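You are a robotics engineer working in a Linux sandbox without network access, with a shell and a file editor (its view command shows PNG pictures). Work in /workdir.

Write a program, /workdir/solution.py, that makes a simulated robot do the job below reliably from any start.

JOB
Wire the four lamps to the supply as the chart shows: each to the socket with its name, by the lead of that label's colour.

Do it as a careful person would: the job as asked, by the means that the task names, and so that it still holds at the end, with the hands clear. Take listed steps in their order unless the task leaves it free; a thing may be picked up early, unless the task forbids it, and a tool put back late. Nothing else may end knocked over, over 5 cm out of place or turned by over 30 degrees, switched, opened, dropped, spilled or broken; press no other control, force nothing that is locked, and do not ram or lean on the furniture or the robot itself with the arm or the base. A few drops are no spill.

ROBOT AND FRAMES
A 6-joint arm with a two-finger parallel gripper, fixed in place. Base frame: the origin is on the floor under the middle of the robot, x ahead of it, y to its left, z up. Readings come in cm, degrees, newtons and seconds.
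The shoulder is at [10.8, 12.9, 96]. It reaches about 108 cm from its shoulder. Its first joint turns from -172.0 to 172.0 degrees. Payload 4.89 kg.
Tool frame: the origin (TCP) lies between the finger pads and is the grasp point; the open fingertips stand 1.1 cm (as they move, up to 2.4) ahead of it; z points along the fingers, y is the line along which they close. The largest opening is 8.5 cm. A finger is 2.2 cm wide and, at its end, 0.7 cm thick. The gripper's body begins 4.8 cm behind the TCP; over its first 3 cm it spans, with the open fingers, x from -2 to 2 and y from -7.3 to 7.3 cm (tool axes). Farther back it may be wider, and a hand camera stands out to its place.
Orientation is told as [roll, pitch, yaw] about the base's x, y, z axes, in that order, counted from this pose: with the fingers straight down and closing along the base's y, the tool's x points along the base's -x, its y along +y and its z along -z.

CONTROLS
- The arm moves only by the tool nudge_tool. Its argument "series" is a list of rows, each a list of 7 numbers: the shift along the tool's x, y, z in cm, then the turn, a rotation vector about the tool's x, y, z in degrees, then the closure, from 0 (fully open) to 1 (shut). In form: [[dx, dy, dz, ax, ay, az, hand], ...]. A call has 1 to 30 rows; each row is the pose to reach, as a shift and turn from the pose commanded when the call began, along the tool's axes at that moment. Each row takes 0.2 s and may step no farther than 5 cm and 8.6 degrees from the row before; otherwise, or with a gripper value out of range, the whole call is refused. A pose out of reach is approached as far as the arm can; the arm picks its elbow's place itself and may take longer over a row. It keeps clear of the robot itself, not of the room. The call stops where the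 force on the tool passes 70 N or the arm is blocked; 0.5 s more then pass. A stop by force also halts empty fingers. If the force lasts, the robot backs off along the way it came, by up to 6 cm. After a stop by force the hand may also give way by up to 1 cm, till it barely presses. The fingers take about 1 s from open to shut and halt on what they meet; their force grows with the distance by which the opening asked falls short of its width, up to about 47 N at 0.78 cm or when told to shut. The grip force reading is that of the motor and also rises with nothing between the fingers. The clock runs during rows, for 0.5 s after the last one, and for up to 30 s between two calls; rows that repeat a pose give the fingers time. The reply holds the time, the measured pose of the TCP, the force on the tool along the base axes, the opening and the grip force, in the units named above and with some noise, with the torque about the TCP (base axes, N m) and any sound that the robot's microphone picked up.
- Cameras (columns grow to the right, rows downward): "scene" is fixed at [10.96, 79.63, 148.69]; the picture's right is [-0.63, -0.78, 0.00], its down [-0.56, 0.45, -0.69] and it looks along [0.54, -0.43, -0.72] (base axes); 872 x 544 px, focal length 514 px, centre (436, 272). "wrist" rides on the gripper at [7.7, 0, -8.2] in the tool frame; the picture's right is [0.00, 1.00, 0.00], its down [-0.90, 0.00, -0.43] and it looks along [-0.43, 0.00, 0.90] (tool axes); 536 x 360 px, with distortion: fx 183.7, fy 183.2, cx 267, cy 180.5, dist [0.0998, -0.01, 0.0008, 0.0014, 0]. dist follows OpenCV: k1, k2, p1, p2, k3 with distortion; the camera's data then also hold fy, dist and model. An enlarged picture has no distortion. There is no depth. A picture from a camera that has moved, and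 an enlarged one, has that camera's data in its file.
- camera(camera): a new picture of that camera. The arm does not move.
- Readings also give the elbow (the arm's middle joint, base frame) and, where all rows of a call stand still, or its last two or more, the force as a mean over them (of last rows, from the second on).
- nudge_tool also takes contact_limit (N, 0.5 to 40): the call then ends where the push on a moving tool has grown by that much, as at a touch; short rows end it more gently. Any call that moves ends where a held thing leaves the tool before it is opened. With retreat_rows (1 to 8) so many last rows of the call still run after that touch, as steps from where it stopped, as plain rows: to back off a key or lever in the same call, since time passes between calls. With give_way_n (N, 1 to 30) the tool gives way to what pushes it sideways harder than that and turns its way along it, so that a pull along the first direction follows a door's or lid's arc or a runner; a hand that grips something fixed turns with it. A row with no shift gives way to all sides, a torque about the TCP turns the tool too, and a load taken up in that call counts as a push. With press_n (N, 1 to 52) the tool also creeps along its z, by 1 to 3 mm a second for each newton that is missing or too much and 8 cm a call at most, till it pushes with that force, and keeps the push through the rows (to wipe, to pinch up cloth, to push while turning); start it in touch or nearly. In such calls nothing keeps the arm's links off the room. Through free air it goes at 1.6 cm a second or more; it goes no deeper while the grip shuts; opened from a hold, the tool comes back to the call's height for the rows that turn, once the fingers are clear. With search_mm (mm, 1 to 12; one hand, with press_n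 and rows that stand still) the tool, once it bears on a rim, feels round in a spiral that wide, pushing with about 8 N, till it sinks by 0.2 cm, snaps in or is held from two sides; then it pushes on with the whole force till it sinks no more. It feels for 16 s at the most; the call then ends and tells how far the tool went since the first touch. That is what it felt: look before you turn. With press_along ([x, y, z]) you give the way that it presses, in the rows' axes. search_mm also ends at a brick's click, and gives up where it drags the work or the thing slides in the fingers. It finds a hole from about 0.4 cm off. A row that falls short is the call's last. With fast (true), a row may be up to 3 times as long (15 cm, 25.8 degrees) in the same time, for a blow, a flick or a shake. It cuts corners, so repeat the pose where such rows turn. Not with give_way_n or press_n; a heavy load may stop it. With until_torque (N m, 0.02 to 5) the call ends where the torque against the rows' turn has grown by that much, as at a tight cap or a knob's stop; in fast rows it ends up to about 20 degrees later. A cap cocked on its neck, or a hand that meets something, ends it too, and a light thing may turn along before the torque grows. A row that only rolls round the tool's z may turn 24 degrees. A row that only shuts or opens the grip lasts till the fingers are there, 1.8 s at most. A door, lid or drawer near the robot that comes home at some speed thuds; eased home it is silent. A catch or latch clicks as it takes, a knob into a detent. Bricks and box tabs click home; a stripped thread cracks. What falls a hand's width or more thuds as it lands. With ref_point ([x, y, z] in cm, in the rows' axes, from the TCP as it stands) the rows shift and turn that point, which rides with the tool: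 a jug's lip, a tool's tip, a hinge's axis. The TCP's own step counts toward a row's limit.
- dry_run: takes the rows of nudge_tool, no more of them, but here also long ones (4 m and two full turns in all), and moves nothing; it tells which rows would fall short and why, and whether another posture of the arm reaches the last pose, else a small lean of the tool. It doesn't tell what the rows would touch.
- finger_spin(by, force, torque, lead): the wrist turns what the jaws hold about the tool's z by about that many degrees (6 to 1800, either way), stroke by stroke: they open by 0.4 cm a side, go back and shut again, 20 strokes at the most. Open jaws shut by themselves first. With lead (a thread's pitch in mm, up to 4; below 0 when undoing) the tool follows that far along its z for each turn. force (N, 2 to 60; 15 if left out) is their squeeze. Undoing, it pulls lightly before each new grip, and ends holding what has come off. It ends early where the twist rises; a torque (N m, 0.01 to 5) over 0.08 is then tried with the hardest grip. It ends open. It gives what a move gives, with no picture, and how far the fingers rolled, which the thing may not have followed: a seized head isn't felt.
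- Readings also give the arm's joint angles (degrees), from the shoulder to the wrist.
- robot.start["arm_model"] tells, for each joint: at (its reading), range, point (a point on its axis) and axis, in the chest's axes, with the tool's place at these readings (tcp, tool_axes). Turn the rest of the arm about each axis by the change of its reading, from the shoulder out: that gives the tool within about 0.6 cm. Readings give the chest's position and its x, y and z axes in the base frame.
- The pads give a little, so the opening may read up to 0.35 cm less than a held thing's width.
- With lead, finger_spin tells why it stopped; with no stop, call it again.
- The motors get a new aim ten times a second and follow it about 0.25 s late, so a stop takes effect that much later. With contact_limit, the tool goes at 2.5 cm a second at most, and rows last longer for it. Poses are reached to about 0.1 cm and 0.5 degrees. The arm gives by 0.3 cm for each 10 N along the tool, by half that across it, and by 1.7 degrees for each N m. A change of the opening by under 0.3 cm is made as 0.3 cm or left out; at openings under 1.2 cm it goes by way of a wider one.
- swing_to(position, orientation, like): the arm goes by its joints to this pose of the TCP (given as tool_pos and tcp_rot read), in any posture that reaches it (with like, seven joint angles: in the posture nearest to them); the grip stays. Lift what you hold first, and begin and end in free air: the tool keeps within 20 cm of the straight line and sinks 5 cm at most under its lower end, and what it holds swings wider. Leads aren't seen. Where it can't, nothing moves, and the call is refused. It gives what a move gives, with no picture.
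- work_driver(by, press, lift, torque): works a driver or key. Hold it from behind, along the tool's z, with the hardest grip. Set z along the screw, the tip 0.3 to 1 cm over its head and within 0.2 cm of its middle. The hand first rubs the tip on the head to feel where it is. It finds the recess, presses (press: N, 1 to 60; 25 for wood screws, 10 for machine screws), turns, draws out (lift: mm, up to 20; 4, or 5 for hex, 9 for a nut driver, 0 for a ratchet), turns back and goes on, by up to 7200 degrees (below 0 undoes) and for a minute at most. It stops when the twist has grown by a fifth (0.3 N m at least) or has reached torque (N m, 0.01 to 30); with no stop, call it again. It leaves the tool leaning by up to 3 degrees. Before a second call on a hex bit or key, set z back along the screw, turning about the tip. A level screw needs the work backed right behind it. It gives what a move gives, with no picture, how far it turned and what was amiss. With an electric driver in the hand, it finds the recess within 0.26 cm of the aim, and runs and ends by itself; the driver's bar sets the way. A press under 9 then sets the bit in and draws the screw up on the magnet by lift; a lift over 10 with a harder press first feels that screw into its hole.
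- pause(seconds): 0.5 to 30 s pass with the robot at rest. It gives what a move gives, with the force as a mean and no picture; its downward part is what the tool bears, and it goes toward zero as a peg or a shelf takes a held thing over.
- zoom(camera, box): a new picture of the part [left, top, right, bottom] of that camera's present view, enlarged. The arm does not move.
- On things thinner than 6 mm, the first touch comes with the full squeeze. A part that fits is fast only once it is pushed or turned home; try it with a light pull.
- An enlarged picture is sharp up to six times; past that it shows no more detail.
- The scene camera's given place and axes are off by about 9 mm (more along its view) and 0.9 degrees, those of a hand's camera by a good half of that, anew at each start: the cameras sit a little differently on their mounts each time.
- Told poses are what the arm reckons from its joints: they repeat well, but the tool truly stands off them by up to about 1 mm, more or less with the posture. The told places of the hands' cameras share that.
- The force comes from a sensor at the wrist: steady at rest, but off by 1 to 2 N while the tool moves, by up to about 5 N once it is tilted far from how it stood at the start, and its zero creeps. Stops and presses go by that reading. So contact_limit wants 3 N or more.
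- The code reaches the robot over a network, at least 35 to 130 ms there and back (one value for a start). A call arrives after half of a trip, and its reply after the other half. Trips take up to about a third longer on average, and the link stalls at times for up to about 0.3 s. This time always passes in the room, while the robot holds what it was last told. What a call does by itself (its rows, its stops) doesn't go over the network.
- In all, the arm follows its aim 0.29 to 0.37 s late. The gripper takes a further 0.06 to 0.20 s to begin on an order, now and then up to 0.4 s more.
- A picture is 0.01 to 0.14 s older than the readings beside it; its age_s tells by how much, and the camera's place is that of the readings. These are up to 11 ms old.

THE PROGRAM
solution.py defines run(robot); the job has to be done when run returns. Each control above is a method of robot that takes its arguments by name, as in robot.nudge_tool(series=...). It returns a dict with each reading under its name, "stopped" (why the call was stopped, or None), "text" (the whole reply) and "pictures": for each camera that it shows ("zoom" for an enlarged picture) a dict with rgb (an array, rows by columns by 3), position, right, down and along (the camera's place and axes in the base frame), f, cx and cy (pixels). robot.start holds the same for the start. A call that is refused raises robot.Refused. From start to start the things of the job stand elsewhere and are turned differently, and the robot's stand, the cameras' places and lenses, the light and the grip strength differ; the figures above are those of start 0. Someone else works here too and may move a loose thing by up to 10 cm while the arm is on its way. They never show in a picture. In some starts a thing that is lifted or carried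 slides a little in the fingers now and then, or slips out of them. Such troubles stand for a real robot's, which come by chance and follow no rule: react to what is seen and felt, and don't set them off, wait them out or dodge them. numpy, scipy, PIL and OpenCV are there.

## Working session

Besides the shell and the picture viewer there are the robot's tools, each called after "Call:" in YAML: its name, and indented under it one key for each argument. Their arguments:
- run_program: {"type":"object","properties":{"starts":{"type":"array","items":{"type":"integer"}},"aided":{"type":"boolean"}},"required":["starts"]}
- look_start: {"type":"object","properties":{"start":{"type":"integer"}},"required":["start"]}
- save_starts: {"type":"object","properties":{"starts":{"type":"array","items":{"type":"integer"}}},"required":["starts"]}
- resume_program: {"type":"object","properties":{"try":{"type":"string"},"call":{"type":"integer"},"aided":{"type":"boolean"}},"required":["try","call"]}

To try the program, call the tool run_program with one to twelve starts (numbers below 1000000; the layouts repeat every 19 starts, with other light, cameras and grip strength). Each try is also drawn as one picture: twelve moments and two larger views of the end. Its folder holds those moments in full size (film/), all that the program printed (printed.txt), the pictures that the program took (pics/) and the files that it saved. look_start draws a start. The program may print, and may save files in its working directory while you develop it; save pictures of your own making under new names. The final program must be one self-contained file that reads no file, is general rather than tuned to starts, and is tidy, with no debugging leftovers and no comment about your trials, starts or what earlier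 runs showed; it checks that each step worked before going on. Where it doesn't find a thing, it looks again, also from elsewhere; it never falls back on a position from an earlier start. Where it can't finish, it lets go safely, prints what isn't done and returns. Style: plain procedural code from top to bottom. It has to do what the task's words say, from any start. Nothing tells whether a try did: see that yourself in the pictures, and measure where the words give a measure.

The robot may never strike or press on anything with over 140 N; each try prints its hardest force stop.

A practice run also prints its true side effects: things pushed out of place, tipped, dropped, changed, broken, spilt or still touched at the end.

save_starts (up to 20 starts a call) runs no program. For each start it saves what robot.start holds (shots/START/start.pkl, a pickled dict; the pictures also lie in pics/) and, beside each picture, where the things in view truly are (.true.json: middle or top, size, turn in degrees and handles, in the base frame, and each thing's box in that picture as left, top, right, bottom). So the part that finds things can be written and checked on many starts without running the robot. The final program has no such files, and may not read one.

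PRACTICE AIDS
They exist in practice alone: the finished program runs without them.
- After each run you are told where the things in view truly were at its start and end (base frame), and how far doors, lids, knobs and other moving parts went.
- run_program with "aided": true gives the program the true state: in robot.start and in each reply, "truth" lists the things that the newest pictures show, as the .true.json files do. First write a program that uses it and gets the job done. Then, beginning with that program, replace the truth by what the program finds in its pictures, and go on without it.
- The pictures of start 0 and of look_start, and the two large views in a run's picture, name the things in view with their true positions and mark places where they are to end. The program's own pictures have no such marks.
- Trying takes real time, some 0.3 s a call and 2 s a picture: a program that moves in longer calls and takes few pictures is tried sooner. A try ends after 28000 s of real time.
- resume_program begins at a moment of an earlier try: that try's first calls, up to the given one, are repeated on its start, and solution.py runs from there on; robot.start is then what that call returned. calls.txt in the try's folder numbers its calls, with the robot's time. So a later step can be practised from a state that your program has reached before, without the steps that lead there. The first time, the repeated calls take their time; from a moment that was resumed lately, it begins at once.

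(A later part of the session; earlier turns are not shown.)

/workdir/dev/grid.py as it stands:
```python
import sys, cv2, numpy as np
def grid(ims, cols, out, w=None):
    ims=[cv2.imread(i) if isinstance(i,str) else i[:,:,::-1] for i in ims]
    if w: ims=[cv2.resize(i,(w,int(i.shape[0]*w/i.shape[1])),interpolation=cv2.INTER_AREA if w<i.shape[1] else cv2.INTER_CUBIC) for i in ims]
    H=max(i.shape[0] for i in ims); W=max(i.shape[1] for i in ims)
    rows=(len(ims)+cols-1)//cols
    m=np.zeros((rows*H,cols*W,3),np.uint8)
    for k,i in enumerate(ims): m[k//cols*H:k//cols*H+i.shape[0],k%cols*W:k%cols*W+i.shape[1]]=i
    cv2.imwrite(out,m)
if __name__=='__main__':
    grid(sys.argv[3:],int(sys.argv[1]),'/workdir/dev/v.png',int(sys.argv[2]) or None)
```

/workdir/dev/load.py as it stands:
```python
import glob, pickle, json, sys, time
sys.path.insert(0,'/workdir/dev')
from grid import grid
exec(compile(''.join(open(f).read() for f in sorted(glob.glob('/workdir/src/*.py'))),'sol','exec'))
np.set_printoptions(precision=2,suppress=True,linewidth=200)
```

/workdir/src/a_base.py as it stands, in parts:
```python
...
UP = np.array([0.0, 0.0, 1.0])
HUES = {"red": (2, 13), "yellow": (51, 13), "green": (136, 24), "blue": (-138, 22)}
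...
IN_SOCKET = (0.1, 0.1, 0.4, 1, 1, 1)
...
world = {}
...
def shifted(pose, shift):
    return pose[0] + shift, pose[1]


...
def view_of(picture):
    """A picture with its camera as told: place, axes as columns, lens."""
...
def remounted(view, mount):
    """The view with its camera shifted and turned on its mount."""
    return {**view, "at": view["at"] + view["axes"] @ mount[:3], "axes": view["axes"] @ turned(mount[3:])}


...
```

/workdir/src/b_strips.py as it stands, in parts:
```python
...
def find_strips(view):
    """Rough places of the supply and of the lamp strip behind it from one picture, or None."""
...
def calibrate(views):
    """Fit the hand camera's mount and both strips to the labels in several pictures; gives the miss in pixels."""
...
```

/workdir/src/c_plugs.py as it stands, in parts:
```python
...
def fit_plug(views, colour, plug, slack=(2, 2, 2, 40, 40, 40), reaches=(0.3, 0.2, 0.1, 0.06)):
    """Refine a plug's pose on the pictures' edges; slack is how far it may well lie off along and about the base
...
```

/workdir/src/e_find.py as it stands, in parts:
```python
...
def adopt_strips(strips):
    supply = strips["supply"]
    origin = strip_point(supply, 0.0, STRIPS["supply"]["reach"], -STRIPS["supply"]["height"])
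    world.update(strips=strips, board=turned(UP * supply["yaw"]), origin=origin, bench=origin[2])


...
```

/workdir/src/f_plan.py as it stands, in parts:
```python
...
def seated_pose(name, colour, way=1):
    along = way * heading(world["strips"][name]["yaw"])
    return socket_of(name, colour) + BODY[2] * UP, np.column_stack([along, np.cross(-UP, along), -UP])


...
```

View /workdir/dev/v.png

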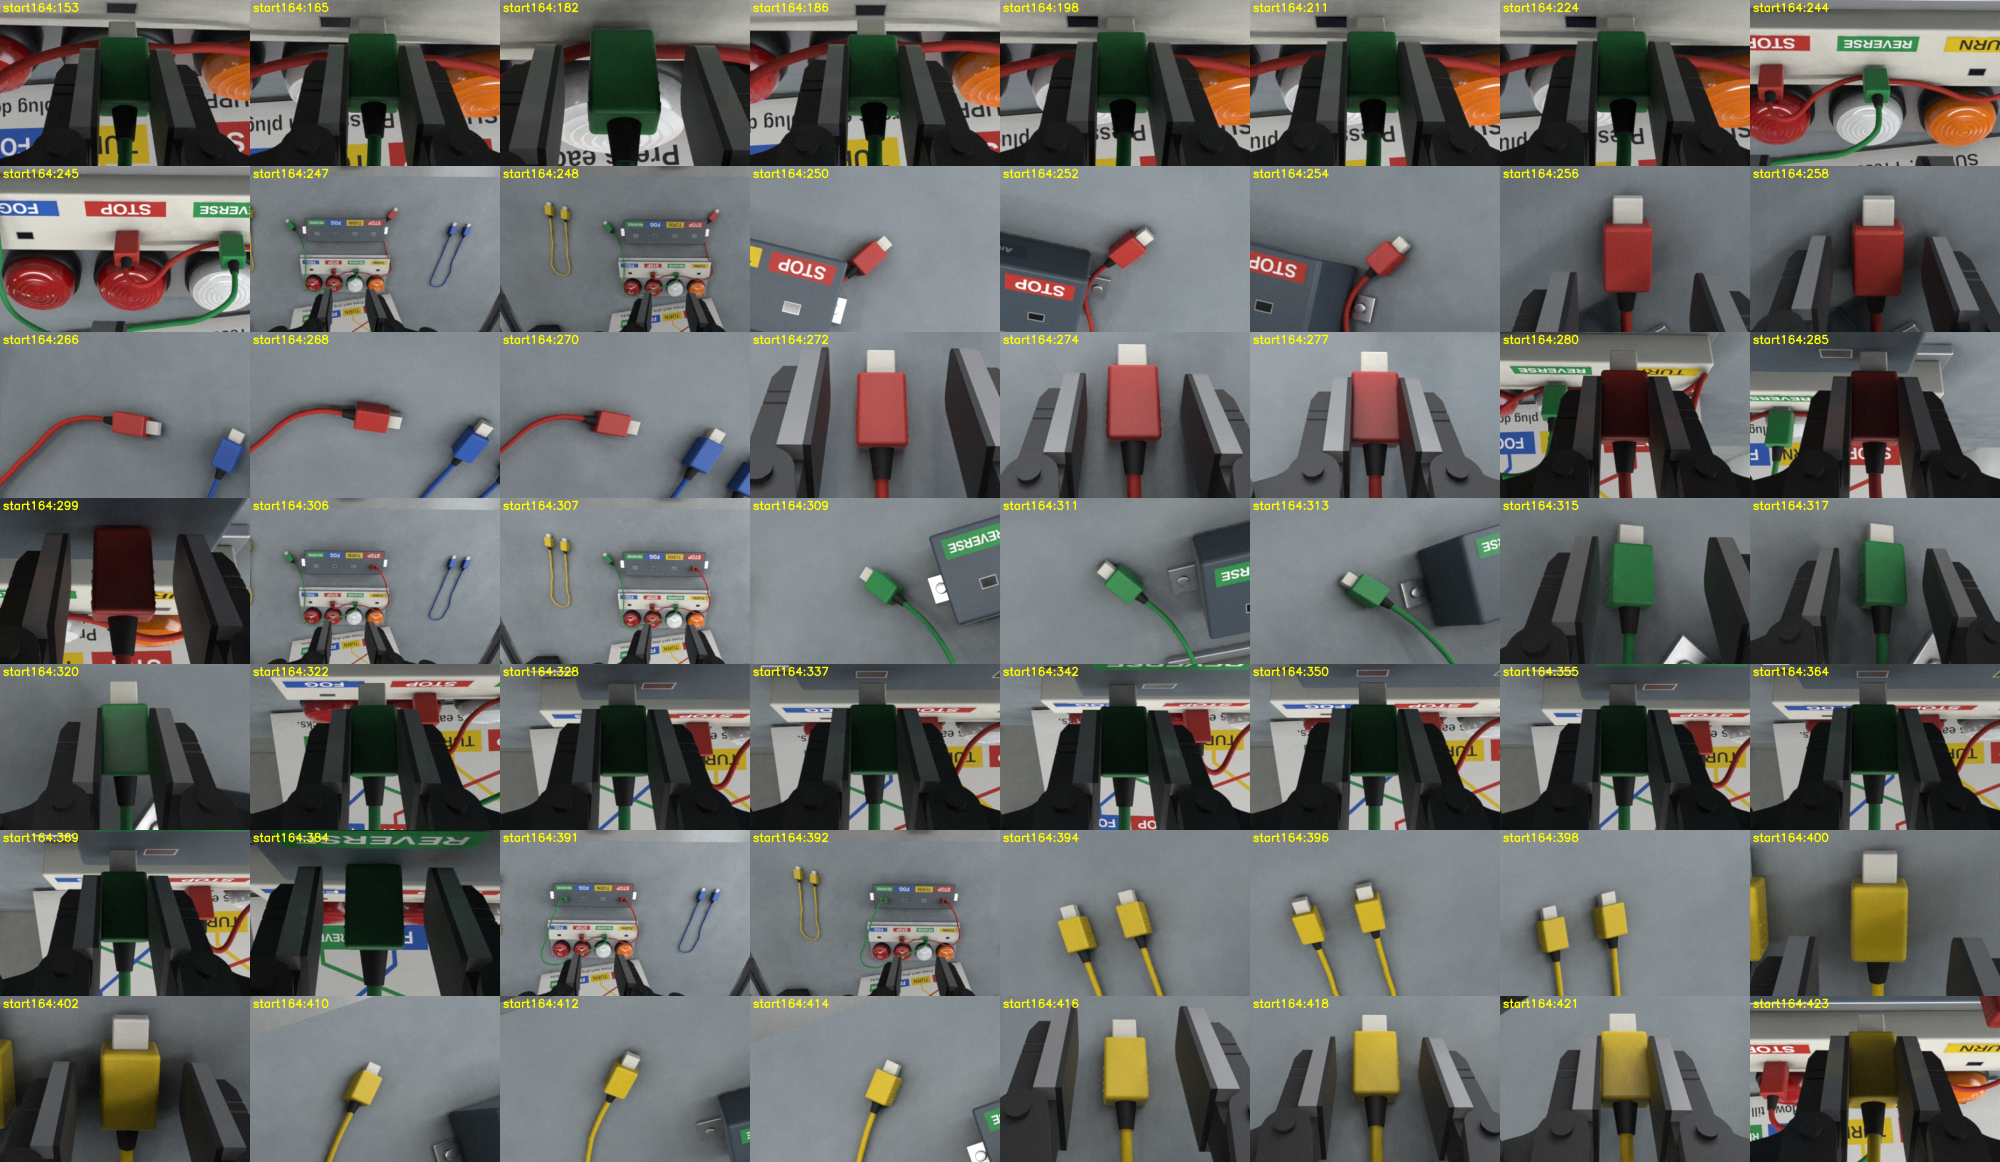

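View /workdir/dev/m0.png

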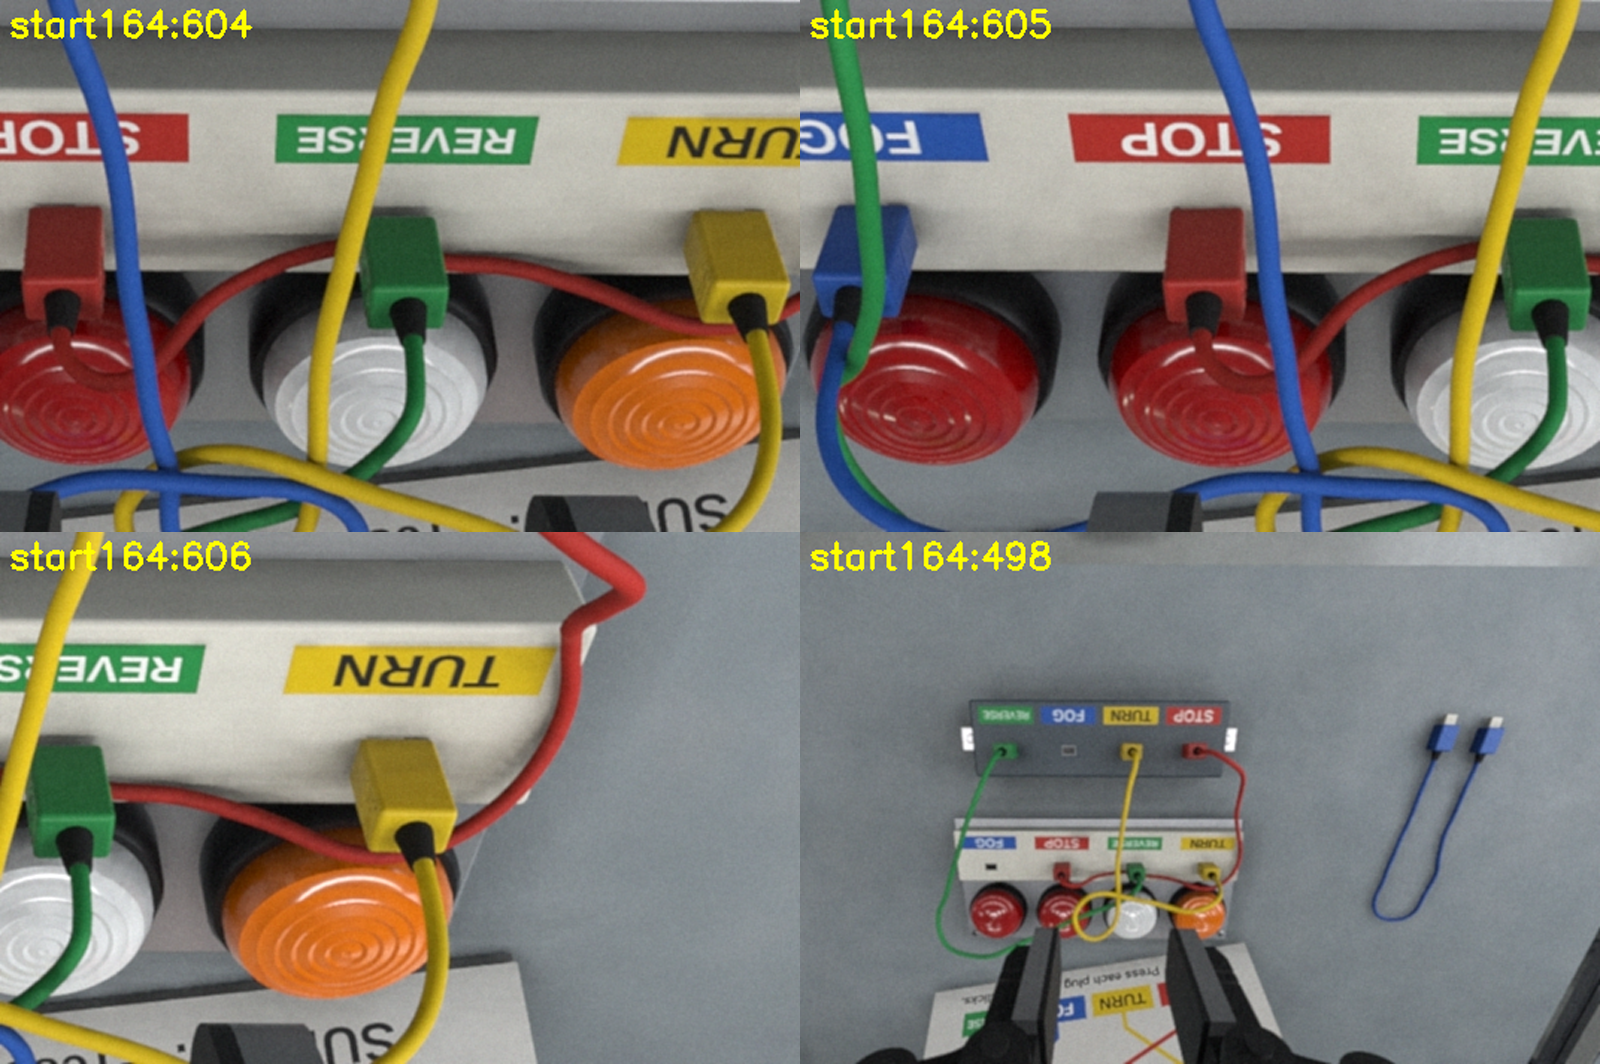

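```bash
cd /workdir && cat > dev/state.py <<'E'
# usage: state.py run "seated set" -> runs/<run>/state.pkl, rebuilt from the pictures of a final-build run
import sys
exec(open('/workdir/dev/load.py').read())
def picture(f):
    j=json.load(open(f[:-4]+'.json')); j['rgb']=cv2.imread(f)[:,:,::-1].copy(); return view_of(j)
def zooms(run):
    fs=sorted(glob.glob(f'/workdir/runs/{run}/pics/*_zoom.png'),key=lambda f:int(f.split('/')[-1].split('_')[0]))
    z=[int(l.split()[0]) for l in open(f'/workdir/runs/{run}/calls.txt') if l.split()[-1]=='zoom']
    return dict(zip(z,fs))
def rebuild(run):
    Z=zooms(run); ks=[k for k in Z if picture(Z[k])['rgb'].shape[1]<600][:6] if 0 else []
    for k in Z:
        if cv2.imread(Z[k]).shape[1]<600: ks.append(k)
        if len(ks)==6: break
    lens=picture(f'/workdir/runs/{run}/pics/000_wrist.png')
    world.update(offset=np.zeros(3), mount=np.zeros(6), opening=3.2, heard="", popped=False, seated=set(), risen={}, lens=lens, shoulder=np.array([6.,0,96]), lying=np.zeros((0,3)))
    adopt_strips(find_strips(picture(Z[ks[0]]))); miss=calibrate([picture(Z[k]) for k in ks[1:]]); adopt_strips(world['strips'])
    return Z,miss
if __name__=='__main__':
    Z,miss=rebuild(sys.argv[1]); print(miss,world['mount'],world['origin'])
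    st={**world,'seated':eval(sys.argv[2]),'reply':None,'lens':{k:v for k,v in world['lens'].items() if k not in('rgb','maps')}}
    pickle.dump((None,st),open(f'/workdir/runs/{sys.argv[1]}/state.pkl','wb'))
E
python3 dev/state.py 056_start164 "{('lamp','red')}"; sed -n 66,76p runs/056_start164/calls.txt; cat > /tmp/a.py <<'E'
__name__='x'
exec(open('/workdir/dev/state.py').read())
Z,_=rebuild('056_start164')
for k,(n,c) in zip([244,245]+list(range(603,611)),[('lamp','green'),('lamp','red')]+sorted(product(('lamp','supply'),HUES))):
    v=remounted(picture(Z[k]),world['mount']); seat=seated_pose(n,c)
    out=[]
    for up in (0,0.3):
        p,b=fit_plug([v],c,shifted(seat,up*UP),IN_SOCKET,(0.4,0.2,0.1,0.06)); out.append(f"{(p[0]-seat[0])@world['board']} {np.array(list(b.values()))}")
    print(k,n,c,*out)
E
python3 /tmp/a.py
```

```text
0.25289905428868975 [-0.57  0.15  1.32 -0.16 -0.13 -0.34] [54.04 47.1  74.11]
66 117.4 s zoom
67 118.5 s nudge_tool
68 121.8 s nudge_tool
69 123.0 s nudge_tool
70 125.5 s nudge_tool
71 132.1 s nudge_tool
72 133.4 s nudge_tool
73 133.5 s zoom
74 133.7 s zoom
75 135.5 s nudge_tool
76 135.6 s zoom
244 lamp green [-0.03  0.04  0.24] [0.89 0.17 1.  ] [-0.03  0.03  0.26] [0.89 0.17 1.  ]
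245 lamp red [-0.05  0.02  0.  ] [0.96 0.5  1.  ] [-0.05  0.01  0.03] [0.96 0.5  1.  ]
603 lamp blue [ 0.01  0.03 -0.04] [0.82 0.5  0.5 ] [ 0.01  0.02 -0.01] [0.82 0.5  0.5 ]
604 lamp green [-0.06  0.04  0.24] [0.78 0.33 1.  ] [-0.06  0.02  0.27] [0.81 0.33 0.88]
605 lamp red [-0.06  0.01  0.03] [0.96 0.83 1.  ] [-0.06 -0.    0.06] [0.93 0.83 1.  ]
606 lamp yellow [-0.01  0.01  0.03] [0.93 0.17 1.  ] [-0.   -0.    0.05] [0.93 0.17 1.  ]
607 supply blue [-0.   -0.01  0.03] [1.   0.25 1.  ] [-0.   -0.02  0.07] [1.   0.25 1.  ]
608 supply green [-0.03 -0.    0.03] [1. 0. 1.] [-0.04 -0.01  0.06] [1. 0. 1.]
609 supply red [ 0.01 -0.03  0.05] [1.   0.75 1.  ] [ 0.01 -0.04  0.08] [1.   0.75 1.  ]
610 supply yellow [-0.   -0.03  0.09] [1. 1. 1.] [ 0.   -0.05  0.13] [1. 1. 1.]
```

View /workdir/runs/056_start168/film.png

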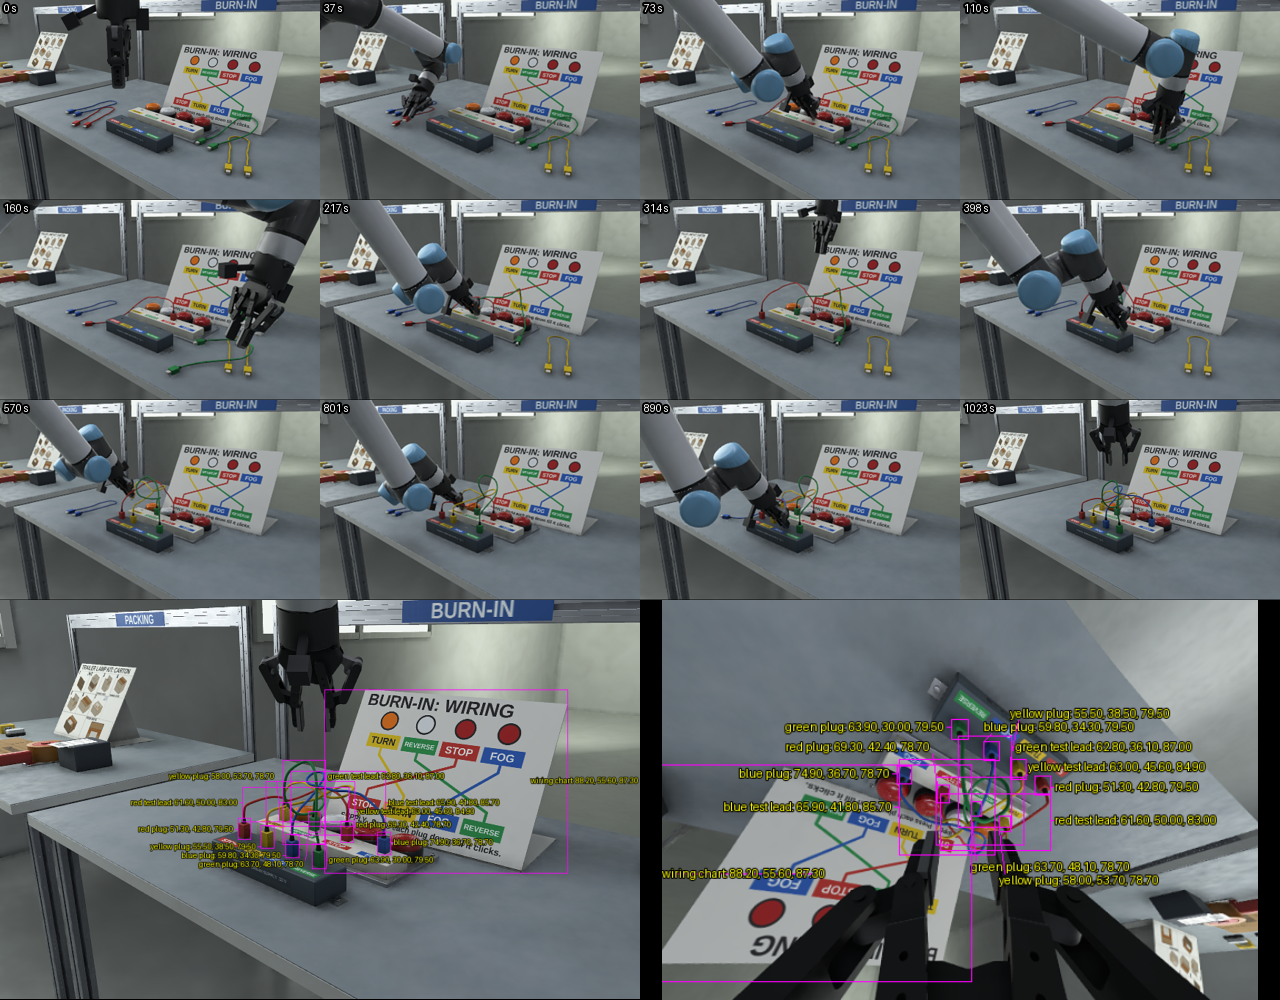

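```bash
cd /workdir; ls; wc -l src/*.py solution.py; cat src/g_work.py
```

```text
dev
pics
runs
shots
solution.py
src
start0
   223 src/a_base.py
   172 src/b_strips.py
   313 src/c_plugs.py
   241 src/d_arm.py
   100 src/e_find.py
   152 src/f_plan.py
   430 src/g_work.py
  1631 solution.py
  3262 total


# ---------------------------------------------------------------- handling a plug

def around(plug, size):
    return plug[0] + size * np.vstack([np.eye(3), -np.eye(3)])


def holding():
    return world["opening"] == 0 and 2 * BODY[1] - 0.25 < world["reply"]["grip_width"] < 2.5


def note_faces(grasp):
    """Note by which faces the jaws hold the plug, which may have rolled. False if they hold it by its edges."""
    width, other = world["reply"]["grip_width"] + 0.04, 2 * (BODY[0] + BODY[1]) - grasp["width"]
    if abs(width - other) < 0.14:
        quarter = turned(90 * UP).round()
        grasp.update(width=other, held=(grasp["held"][0], grasp["held"][1] @ quarter), top=grasp["top"] @ quarter)
    return abs(width - grasp["width"]) < 0.14


def let_go(robot, opening):
    """Open the jaws and draw the hand out backward."""
    set_jaws(robot, opening)
    here = tool()
    follow(robot, [raised(shifted(here, 6 * unit(UP - here[1][:, 2])), 0)], 2.0, contact_limit=6)


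def draw_out(robot, plug, taken):
    """Pinch a hemmed-in plug and draw it into the open. Gives its new place, or None if there is no room for that."""
    poses, world["opening"] = pinch_way(plug, taken), PINCH
    if poses is None or not travel(robot, poses[0]):
        return None
    follow(robot, poses[1:2], 0.5, contact_limit=6)
    set_jaws(robot, 0)
    follow(robot, poses[2:], 1.0, contact_limit=10)
    let_go(robot, PINCH)
    return plug[0] + poses[3][0] - poses[2][0]


def take(robot, colour, plug, grasp):
    """Close the jaws on the plug, following it if it gives way. False if they don't get it."""
    goal, world["opening"] = grasp["tool"], grasp["opening"]
    if not travel(robot, shifted(goal, 3.5 * UP)):
        return False
    lies, stands = abs(plug[1][2, 2]) < 0.1, plug[1][2, 2] < -0.999
    slack = IN_SOCKET if stands else (0.6, 0.6, 0.08, 1, 1, 12) if lies else (0.6, 0.6, 0.32, 4, 4, 12)
    for height in (3.5, 0):
        now, borne = fit_plug([look(robot, around(plug, 3.4))], colour, plug, slack, (0.6, 0.4, 0.2, 0.1, 0.06))
        if likeness(borne) < 0.4:
            if height:
                return False
            break
        moved = compose(now, compose(inverse(plug), goal))
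        moved = shifted(moved, UP * max(clearances(*goal, 2)[1].clip(max=0.13) - clearances(*moved, 2)[1], 0))
        if not height and np.linalg.norm(moved[0] - goal[0]) < 0.15:
            break
        if clearances(*moved, grasp["opening"])[0] < 0 or not reachable(*moved, -0.8):
            return False
        goal, plug = moved, now
        if not follow(robot, [shifted(goal, 0.6 * height * UP), goal], 0.5, contact_limit=8):
            if tool()[0][2] > goal[0][2] + 0.6:
                return False
    set_jaws(robot, 0)
    return holding()


def load_of(grasp):
    """The held plug as balls in the tool frame."""
    return [np.r_[placed(grasp["held"], UP * along), 1.0] for along in (0, 1.4)]


def carry(robot, grasp, goal, height, via=()):
    """Take the held plug gently to a tool pose, by a higher way if something holds it back."""
    return any(holding() and follow(robot, way_over(goal, height + extra, load_of(grasp), via), 2.5, contact_limit=12)
               for extra in (0, 6, 12))


def put_down(robot, colour, grasp, tried):
    """Lay the held plug where it is better to take; nearer to its other end if the cord holds it back,
    and at the worst right under the hand. Gives the place."""
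    for share in (0.84, 0.72, 0.6):
        goal = resting_place(colour, grasp, tried, share * CORD) or grasp["tool"]
        if carry(robot, grasp, shifted(goal, 1.5 * UP), 6) or not holding():
            break
    else:
        goal = shifted(tool(), -UP * clearances(*tool(), 2.0, load_of(grasp))[1])
    if holding():
        follow(robot, [goal], 0.4, contact_limit=5)
    place = np.r_[compose(tool(), grasp["held"])[0][:2], world["bench"] + BODY[1]]
    let_go(robot, max(grasp["width"], world["reply"]["grip_width"]) + 1.6)
    return place


def line_up(robot, plug, held, back):
    """Bring the held plug's tip to its place in that pose. The joints stick in small moves, so a miss is
    made good by backing off that far, with a little twist, and coming in afresh. False if the hand is held back."""
    if not follow(robot, [compose(plug, inverse(held))], 1.0, holds=2):
        return False
    for share in (0.5, 0.8, 0.5, 0.4, 0.3, 0.3):
        miss = placed(compose(tool(), held), PLUG_TIP) - placed(plug, PLUG_TIP)
        if np.linalg.norm(miss[:2]) < 0.04:
            break
        send(robot, [np.r_[(k * back - share * miss) @ tool()[1], [2 * k] * 3] for k in (1, 1, 0, 0, 0)])
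    return True


def press(robot, seat, held):
    """Push the plug down, giving way sideways, till it snaps, bears on the rim or takes the full force.
    After a snap push it to the bottom; then ease off. Gives how far it then stood over its seat."""
    def proud():
        return compose(tool(), held)[0][2] - seat[0][2]

    step(robot, np.zeros(3), 1)
    rest, aim, shift = force(), tool()[0], -UP * max(proud() - 0.75, 0.25)
    for _ in range(16):
        if step(robot, shift)["stopped"]:
            return proud()
        aim, felt, left = aim + shift, force() - rest, proud()
        if "snap" in world["heard"] or felt[2] > (8 if left > 0.75 else 20 if left > 0.65 else 47) or left < -0.4:
            break
        shift = np.r_[np.clip(0.012 * felt[:2], -0.08, 0.08), -0.45 if 15 < felt[2] < 35 else -0.3]
    for _ in range(2):
        if "snap" in world["heard"] and force()[2] - rest[2] < 40:
            step(robot, -0.3 * UP)
            aim = aim - 0.3 * UP
    left = proud()
    step(robot, (tool()[0] - aim) * [0.3, 0.3, 1] - 0.03 * UP, 1)
    return left


def push_home(robot, seat, grasp):
    """Press the plug in. If it enters but isn't home, the pads may bear on the strip: grip higher and press again.
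    Gives whether it snapped and went all the way down, and how far it stands over its seat."""
    world["heard"] = ""
    proud = press(robot, seat, grasp["held"])
    if proud < 0.65 and (proud > 0.06 or "snap" not in world["heard"]):
        set_jaws(robot, grasp["width"] + 0.5)
        step(robot, 0.4 * UP, 0)
        set_jaws(robot, 0)
        grasp["held"] = compose(inverse(tool()), shifted(seat, proud * UP))
        proud = press(robot, seat, grasp["held"])
    return "snap" in world["heard"] and proud < 0.2, proud


def stays_down(robot, colour, grasp, seat):
    """Open the jaws and see whether the plug stays on its seat. If it rises, as on a pinched cord, grip it again."""
    set_jaws(robot, grasp["width"] + 1.4)
    view = look(robot, around(seat, 2.5))
    plug, borne = fit_plug([view], colour, seat, (0.05, 0.05, 0.4, 2, 2, 1), (0.4, 0.2, 0.1, 0.06))
    rise = plug[0][2] - seat[0][2]
    if borne["body"] < 0.5 or rise < 0.12:
        return True
    step(robot, rise * UP, 0)
    set_jaws(robot, 0)
    return False


def check_hold(robot, colour, grasp):
    """Look at the held plug and note how it lies in the hand. Gives the picture, or None if it isn't seen there."""
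    if not (holding() and note_faces(grasp)):
        return None
    view = look(robot, placed(compose(tool(), grasp["held"]), CORNERS * [1.0, 0.4, 3.0]))
    held, borne = pose_in_hand(view, colour, grasp["held"])
    if borne < 1.7:
        return None
    grasp["held"] = held
    return view


def take_aim(robot, name, colour, grasp, seat, aside):
    """Set the plug's tip down beside its socket. One picture then shows both on the same level, which tells how
    far off the tip is. Corrects the hold, and gives the seat as seen and the colours of cords that lie in the way."""
    follow(robot, [compose(shifted(seat, aside + 1.3 * UP), inverse(grasp["held"]))], 1.0)
    step(robot, np.zeros(3), 1)
    rest, aim = force(), tool()[0]
    for drop in (0.4, 0.13, 0.13, 0.13):
        step(robot, -drop * UP)
        aim, touching = aim - drop * UP, force()[2] - rest[2] > 2.5
        if touching:
            break
    view = check_hold(robot, colour, grasp)
    hole = socket_seen(view, name, colour) if view else None
    seat = socket_of(name, colour) + BODY[2] * UP, seat[1]
    if hole is not None:
        plug = compose(view["tool"], grasp["held"])
        edge = placed(plug, held_edges(grasp["held"], colour)["tip"][0].mean(0) + ROUND[1] * UP)
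        sunk, sight = hole[2] - placed(plug, PLUG_TIP)[2], unit(edge - view["at"])
        if sight[2] < -0.17:
            seat = hole + BODY[2] * UP, seat[1]
            if touching and abs(sunk) < 0.25:
                grasp["held"] = compose(inverse(view["tool"]), shifted(plug, sight * sunk / sight[2]))
    step(robot, (tool()[0][2] - aim[2] + 0.5) * UP, 0)
    return seat, cords_at(view, name, colour) if view else []


def beside(grasp, seat, stroke, rise):
    """The tool pose that holds the plug that high over its seat, and as far off by that stroke as there is room."""
    shift = world["board"] @ [stroke[0] * np.sign(in_board(seat[0])[0]), stroke[1], 0]
    for share in np.linspace(1, 0, 7):
        pose = compose(shifted(seat, share * shift + rise * UP), inverse(grasp["held"]))
        if reachable(*pose) and clearances(*pose, grasp["width"])[0] > 0.1:
            break
    return pose


def sweep(robot, grasp, seat, start):
    """Sweep cords off a socket with the held plug's tip. Unless start is None, the plug is first lifted over them
    to the place of that stroke."""
    poses = [beside(grasp, seat, stroke, 1.3) for stroke in STROKES]
    if start is not None:
        follow(robot, [shifted(tool(), 4 * UP), shifted(poses[start], 4 * UP), poses[start]], 1.0, contact_limit=6)
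    for pose in poses:
        follow(robot, [pose], 1.0, 0, contact_limit=6)


def gate(name, colour, pose):
    """For a pose at a socket, that pose in front of the supply from which the hand comes in between the cords.
    None for the inner lamps, which are reached from above."""
    u, v, _ = in_board(socket_of(name, colour))
    if name == "lamp" and abs(u) < STRIPS["lamp"]["pitch"]:
        return None
    return shifted(pose, world["board"] @ [4 * np.sign(u) * (name == "lamp"), -7 - v, 0])


def bring_over(robot, name, colour, grasp, seat):
    """Carry the held plug over its socket, passing in front of the supply so that the cord stays off the camera.
    Other cords loop over the outer lamps, so there the hand comes in low from the side and pushes them ahead.
    A plug that has just been pulled from that socket only sweeps it."""
    here, over = tool(), beside(grasp, seat, (0, 0), 3.5)
    if np.linalg.norm(here[0] - over[0]) < 2:
        sweep(robot, grasp, seat, None)
        return True
    entry, height, via = gate(name, colour, over), 11 if name == "supply" else 14, []
    if entry:
        swing = azimuth(here[1][:, 1]) - azimuth(over[1][:, 1])
        via = [(on_board(np.clip(in_board(here[0])[0], -18, 18), -8, 0), turned(UP * swing) @ over[1]), entry]
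    elif any(key == "supply" for key, _ in world["seated"]):
        height = 26
    stroke = STROKES[0] if entry and name == "lamp" else (0, 0)
    if not carry(robot, grasp, beside(grasp, seat, stroke, 3.5), height, via):
        return False
    check_hold(robot, colour, grasp)
    if any(stroke):
        follow(robot, [beside(grasp, seat, stroke, 1.9), beside(grasp, seat, (0, 0), 1.9)], 1.0, contact_limit=8)
    return True


def edge_along(robot, poses, limit):
    """Go from pose to pose. False if on one leg something twice holds the hand back by that force."""
    return all(any(follow(robot, [pose], contact_limit=limit) for _ in range(2)) for pose in poses)


def come_clear(robot, name, colour):
    """Draw the empty hand back and up till no cord can hang on it. If one does, turn the camera to the middle
    of the board and back away from under the cord."""
    here, top = tool(), world["bench"] + 30
    out = gate(name, colour, here) or raised(here, top - 20)
    if edge_along(robot, [out, raised(out, top - 14), raised(upright(out), top)], 4):
        return
    outward_side = np.sign(in_board(here[0])[0])
    for side, limit in ((outward_side, 4), (-outward_side, 4), (outward_side, 10)):
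        axes = tool_axes(facing_robot() - 90 * side, -30)
        follow(robot, [(on_board(in_board(here[0])[0], 4, 17), axes)], contact_limit=8)
        out = raised((on_board(24 * side, 4, 17), axes), 0)
        if edge_along(robot, [out, raised(upright(out), top)], limit):
            return


def back_out(robot, name, colour):
    """Take the held plug away from its socket by the way it came."""
    above = raised(tool(), world["bench"] + (11 if name == "supply" else 14))
    way_back = gate(name, colour, above) or raised(above, world["bench"] + 22)
    follow(robot, [above, raised(way_back, 0)], 2.0, contact_limit=10)


def plug_in_socket(robot, name, colour, grasp):
    """Carry the held plug over its socket and push it home. False if it is still in the hand, or lost."""
    tail = grasp["tool"][0] if anchor_of(colour) is None else anchor_of(colour)
    way, width = way_in(name, colour, grasp["held"], tail), grasp["width"]
    if way is None or not bring_over(robot, name, colour, grasp, seated_pose(name, colour, way)):
        return False
    seat, side = seated_pose(name, colour, way), unit(tool()[1][:, 1] * [1, 1, 0])
    side = side * np.sign(side @ world["board"] @ [0.5 * np.sign(in_board(seat[0])[0]), -1, 0])
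    offers, sweeps, pinches = list(SEARCH), 0, 0
    while offers and holding() and grasp["width"] == width and way_in(name, colour, grasp["held"], tail) == way:
        seat, cords = take_aim(robot, name, colour, grasp, seat, (width / 2 + 0.65) * side)
        if cords and sweeps < 2 + (len(offers) < len(SEARCH)):
            # A lead that lies loose is pushed from the inner side, so that its loop doesn't end round the plug.
            sweep(robot, grasp, seat, 1 if any(anchor_of(other) is None for other in cords) else None)
            sweeps += 1
            continue
        along, across = offers.pop(0)
        offered = shifted(seat, along * np.cross(side, UP) + across * side + 1.35 * UP)
        if not line_up(robot, offered, grasp["held"], 1.2 * (side + unit(tool()[1] @ EYE * [1, 1, 0])) + 0.4 * UP):
            break
        home, proud = push_home(robot, seat, grasp)
        if home and (pinches > 2 or stays_down(robot, colour, grasp, seat)):
            world["seated"].add((name, colour))
            let_go(robot, grasp["width"] + 1.4)
            come_clear(robot, name, colour)
            return True
        follow(robot, [shifted(tool(), (1.6 - proud) * UP)], 1.0)
        if check_hold(robot, colour, grasp) and "snap" in world["heard"]:
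            offers, pinches = list(SEARCH), pinches + 1
            sweep(robot, grasp, seat, pinches % 2)
    back_out(robot, name, colour)
    return False


# ---------------------------------------------------------------- the job

def seat_under(colour, plug):
    """The strip in whose socket a plug in that pose sits home, or None."""
    for name in STRIPS:
        off = plug[0] - seated_pose(name, colour)[0]
        if np.linalg.norm(off[:2]) < 0.35 and off[2] < 0.25 and plug[1][2, 2] < -0.98:
            return name
    return None


def inspect(robot):
    """Look at the seated plugs, from up to three sides. Strike off those that are not seen to be home,
    and note which of them stand high in their sockets."""
    doubted, world["popped"], world["heard"] = set(world["seated"]), False, ""
    for turn in (0, 35, -35):
        pose = first_reachable(looking_at(on_board(0, 12.5, 5), 40, facing_robot() + turn, slant)
                               for slant in (-20, -15, -10, -5))
        if doubted and pose and travel(robot, pose):
            for name, colour in sorted(doubted):
                seat = seated_pose(name, colour)
                view = look(robot, around(seat, 3.5))
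                plug, borne = fit_plug([view], colour, seat, IN_SOCKET, (0.4, 0.2, 0.1, 0.06))
                if borne["body"] > 0.5 and seat_under(colour, plug):
                    doubted.remove((name, colour))
                    world["risen"].pop((name, colour), None)
                elif borne["body"] > 0.8:
                    world["risen"][name, colour] = shifted(seat, (plug[0][2] - seat[0][2]) * UP)
    world["seated"] -= doubted


def pick_plug(robot, name, colour, places, failed, moves):
    """Study the places till one holds a loose plug with a grasp, and give both. A plug that is hemmed in is drawn
    out and looked at anew."""
    for place in places[:4]:
        plug, taken = study(robot, colour, place)
        if plug and seat_under(colour, plug):
            world["seated"].add((seat_under(colour, plug), colour))
        elif plug:
            grasp = None if len(blocking(taken)) else choose_grasp(name, colour, plug, failed, moves)
            if not grasp:
                drawn = draw_out(robot, plug, taken)
                plug = plug if drawn is None else study(robot, colour, drawn)[0]
                grasp = plug and choose_grasp(name, colour, plug, failed, moves)
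            if grasp:
                return plug, grasp
    return None, None


def connect(robot, name, colour):
    """Get a plug of that colour into that socket, in several attempts. One that stands high in it is pulled first."""
    near, failed, tried, misses = None, [], [], 0
    for _ in range(10):
        plug = world["risen"].pop((name, colour), None)
        grasp = plug and choose_grasp(name, colour, plug, failed, 0)
        if not grasp:
            places, near = survey(robot, colour, misses) if near is None else [near], None
            plug, grasp = pick_plug(robot, name, colour, places, failed, len(tried))
        if (name, colour) in world["seated"]:
            return
        if not grasp:
            misses += 1
            continue
        if not take(robot, colour, plug, grasp):
            failed.append(grasp["tool"])
            let_go(robot, grasp["opening"])
            near = plug[0]
            continue
        follow(robot, [raised(shifted(tool(), 2.5 * UP), 0)], 1.5)
        if note_faces(grasp) and grasp["fit"] and check_hold(robot, colour, grasp):
            if plug_in_socket(robot, name, colour, grasp):
                return
        if holding():
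            near = put_down(robot, colour, grasp, tried)
            tried.append(near)
        else:
            let_go(robot, grasp["opening"])


def open_sockets():
    """The sockets still to fill. The hand reaches the inner lamps over the supply, so they come first;
    the outer lamps are reached round the supply's ends."""
    order = world["strips"]["lamp"]["order"]
    inner, outer = (order[2], order[1]), (order[0], order[3])
    sockets = list(product(("lamp", "supply"), inner))
    sockets += [(name, colour) for colour in outer for name in ("supply", "lamp")]
    return [socket for socket in sockets if socket not in world["seated"]]


def wire_up(robot):
    """Fill every socket, look over the work, and go over what has come loose."""
    tries = {}
    while True:
        waiting = [socket for socket in open_sockets() if tries.get(socket, 0) < 3]
        if not waiting:
            return
        socket = min(waiting, key=lambda socket: tries.get(socket, 0) > 1)
        tries[socket] = tries.get(socket, 0) + 1
        try:
            connect(robot, *socket)
        except robot.Refused as refusal:
            print(f"The robot refused a call: {refusal}")
            if holding():
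                follow(robot, [shifted(tool(), -UP * clearances(*tool(), 2.0)[1])], 1.0, contact_limit=5)
            let_go(robot, 3.5)
        if world["popped"] or len(waiting) == 1:
            inspect(robot)


def run(robot):
    world.update(reply=robot.start, offset=np.zeros(3), mount=np.zeros(6), opening=STROKE, heard="", popped=False,
                 seated=set(), risen={}, lens=view_of(robot.start["pictures"]["wrist"]),
                 shoulder=np.add(robot.start["chest position"], robot.start["arm_model"]["point"][0]))
    if find_board(robot):
        wire_up(robot)
    else:
        print("The supply and the lamps were not found.")
    for colour, name in product(HUES, STRIPS):
        if (name, colour) not in world["seated"]:
            print(f"Not done: the {colour} lead is not in its {name} socket.")
```

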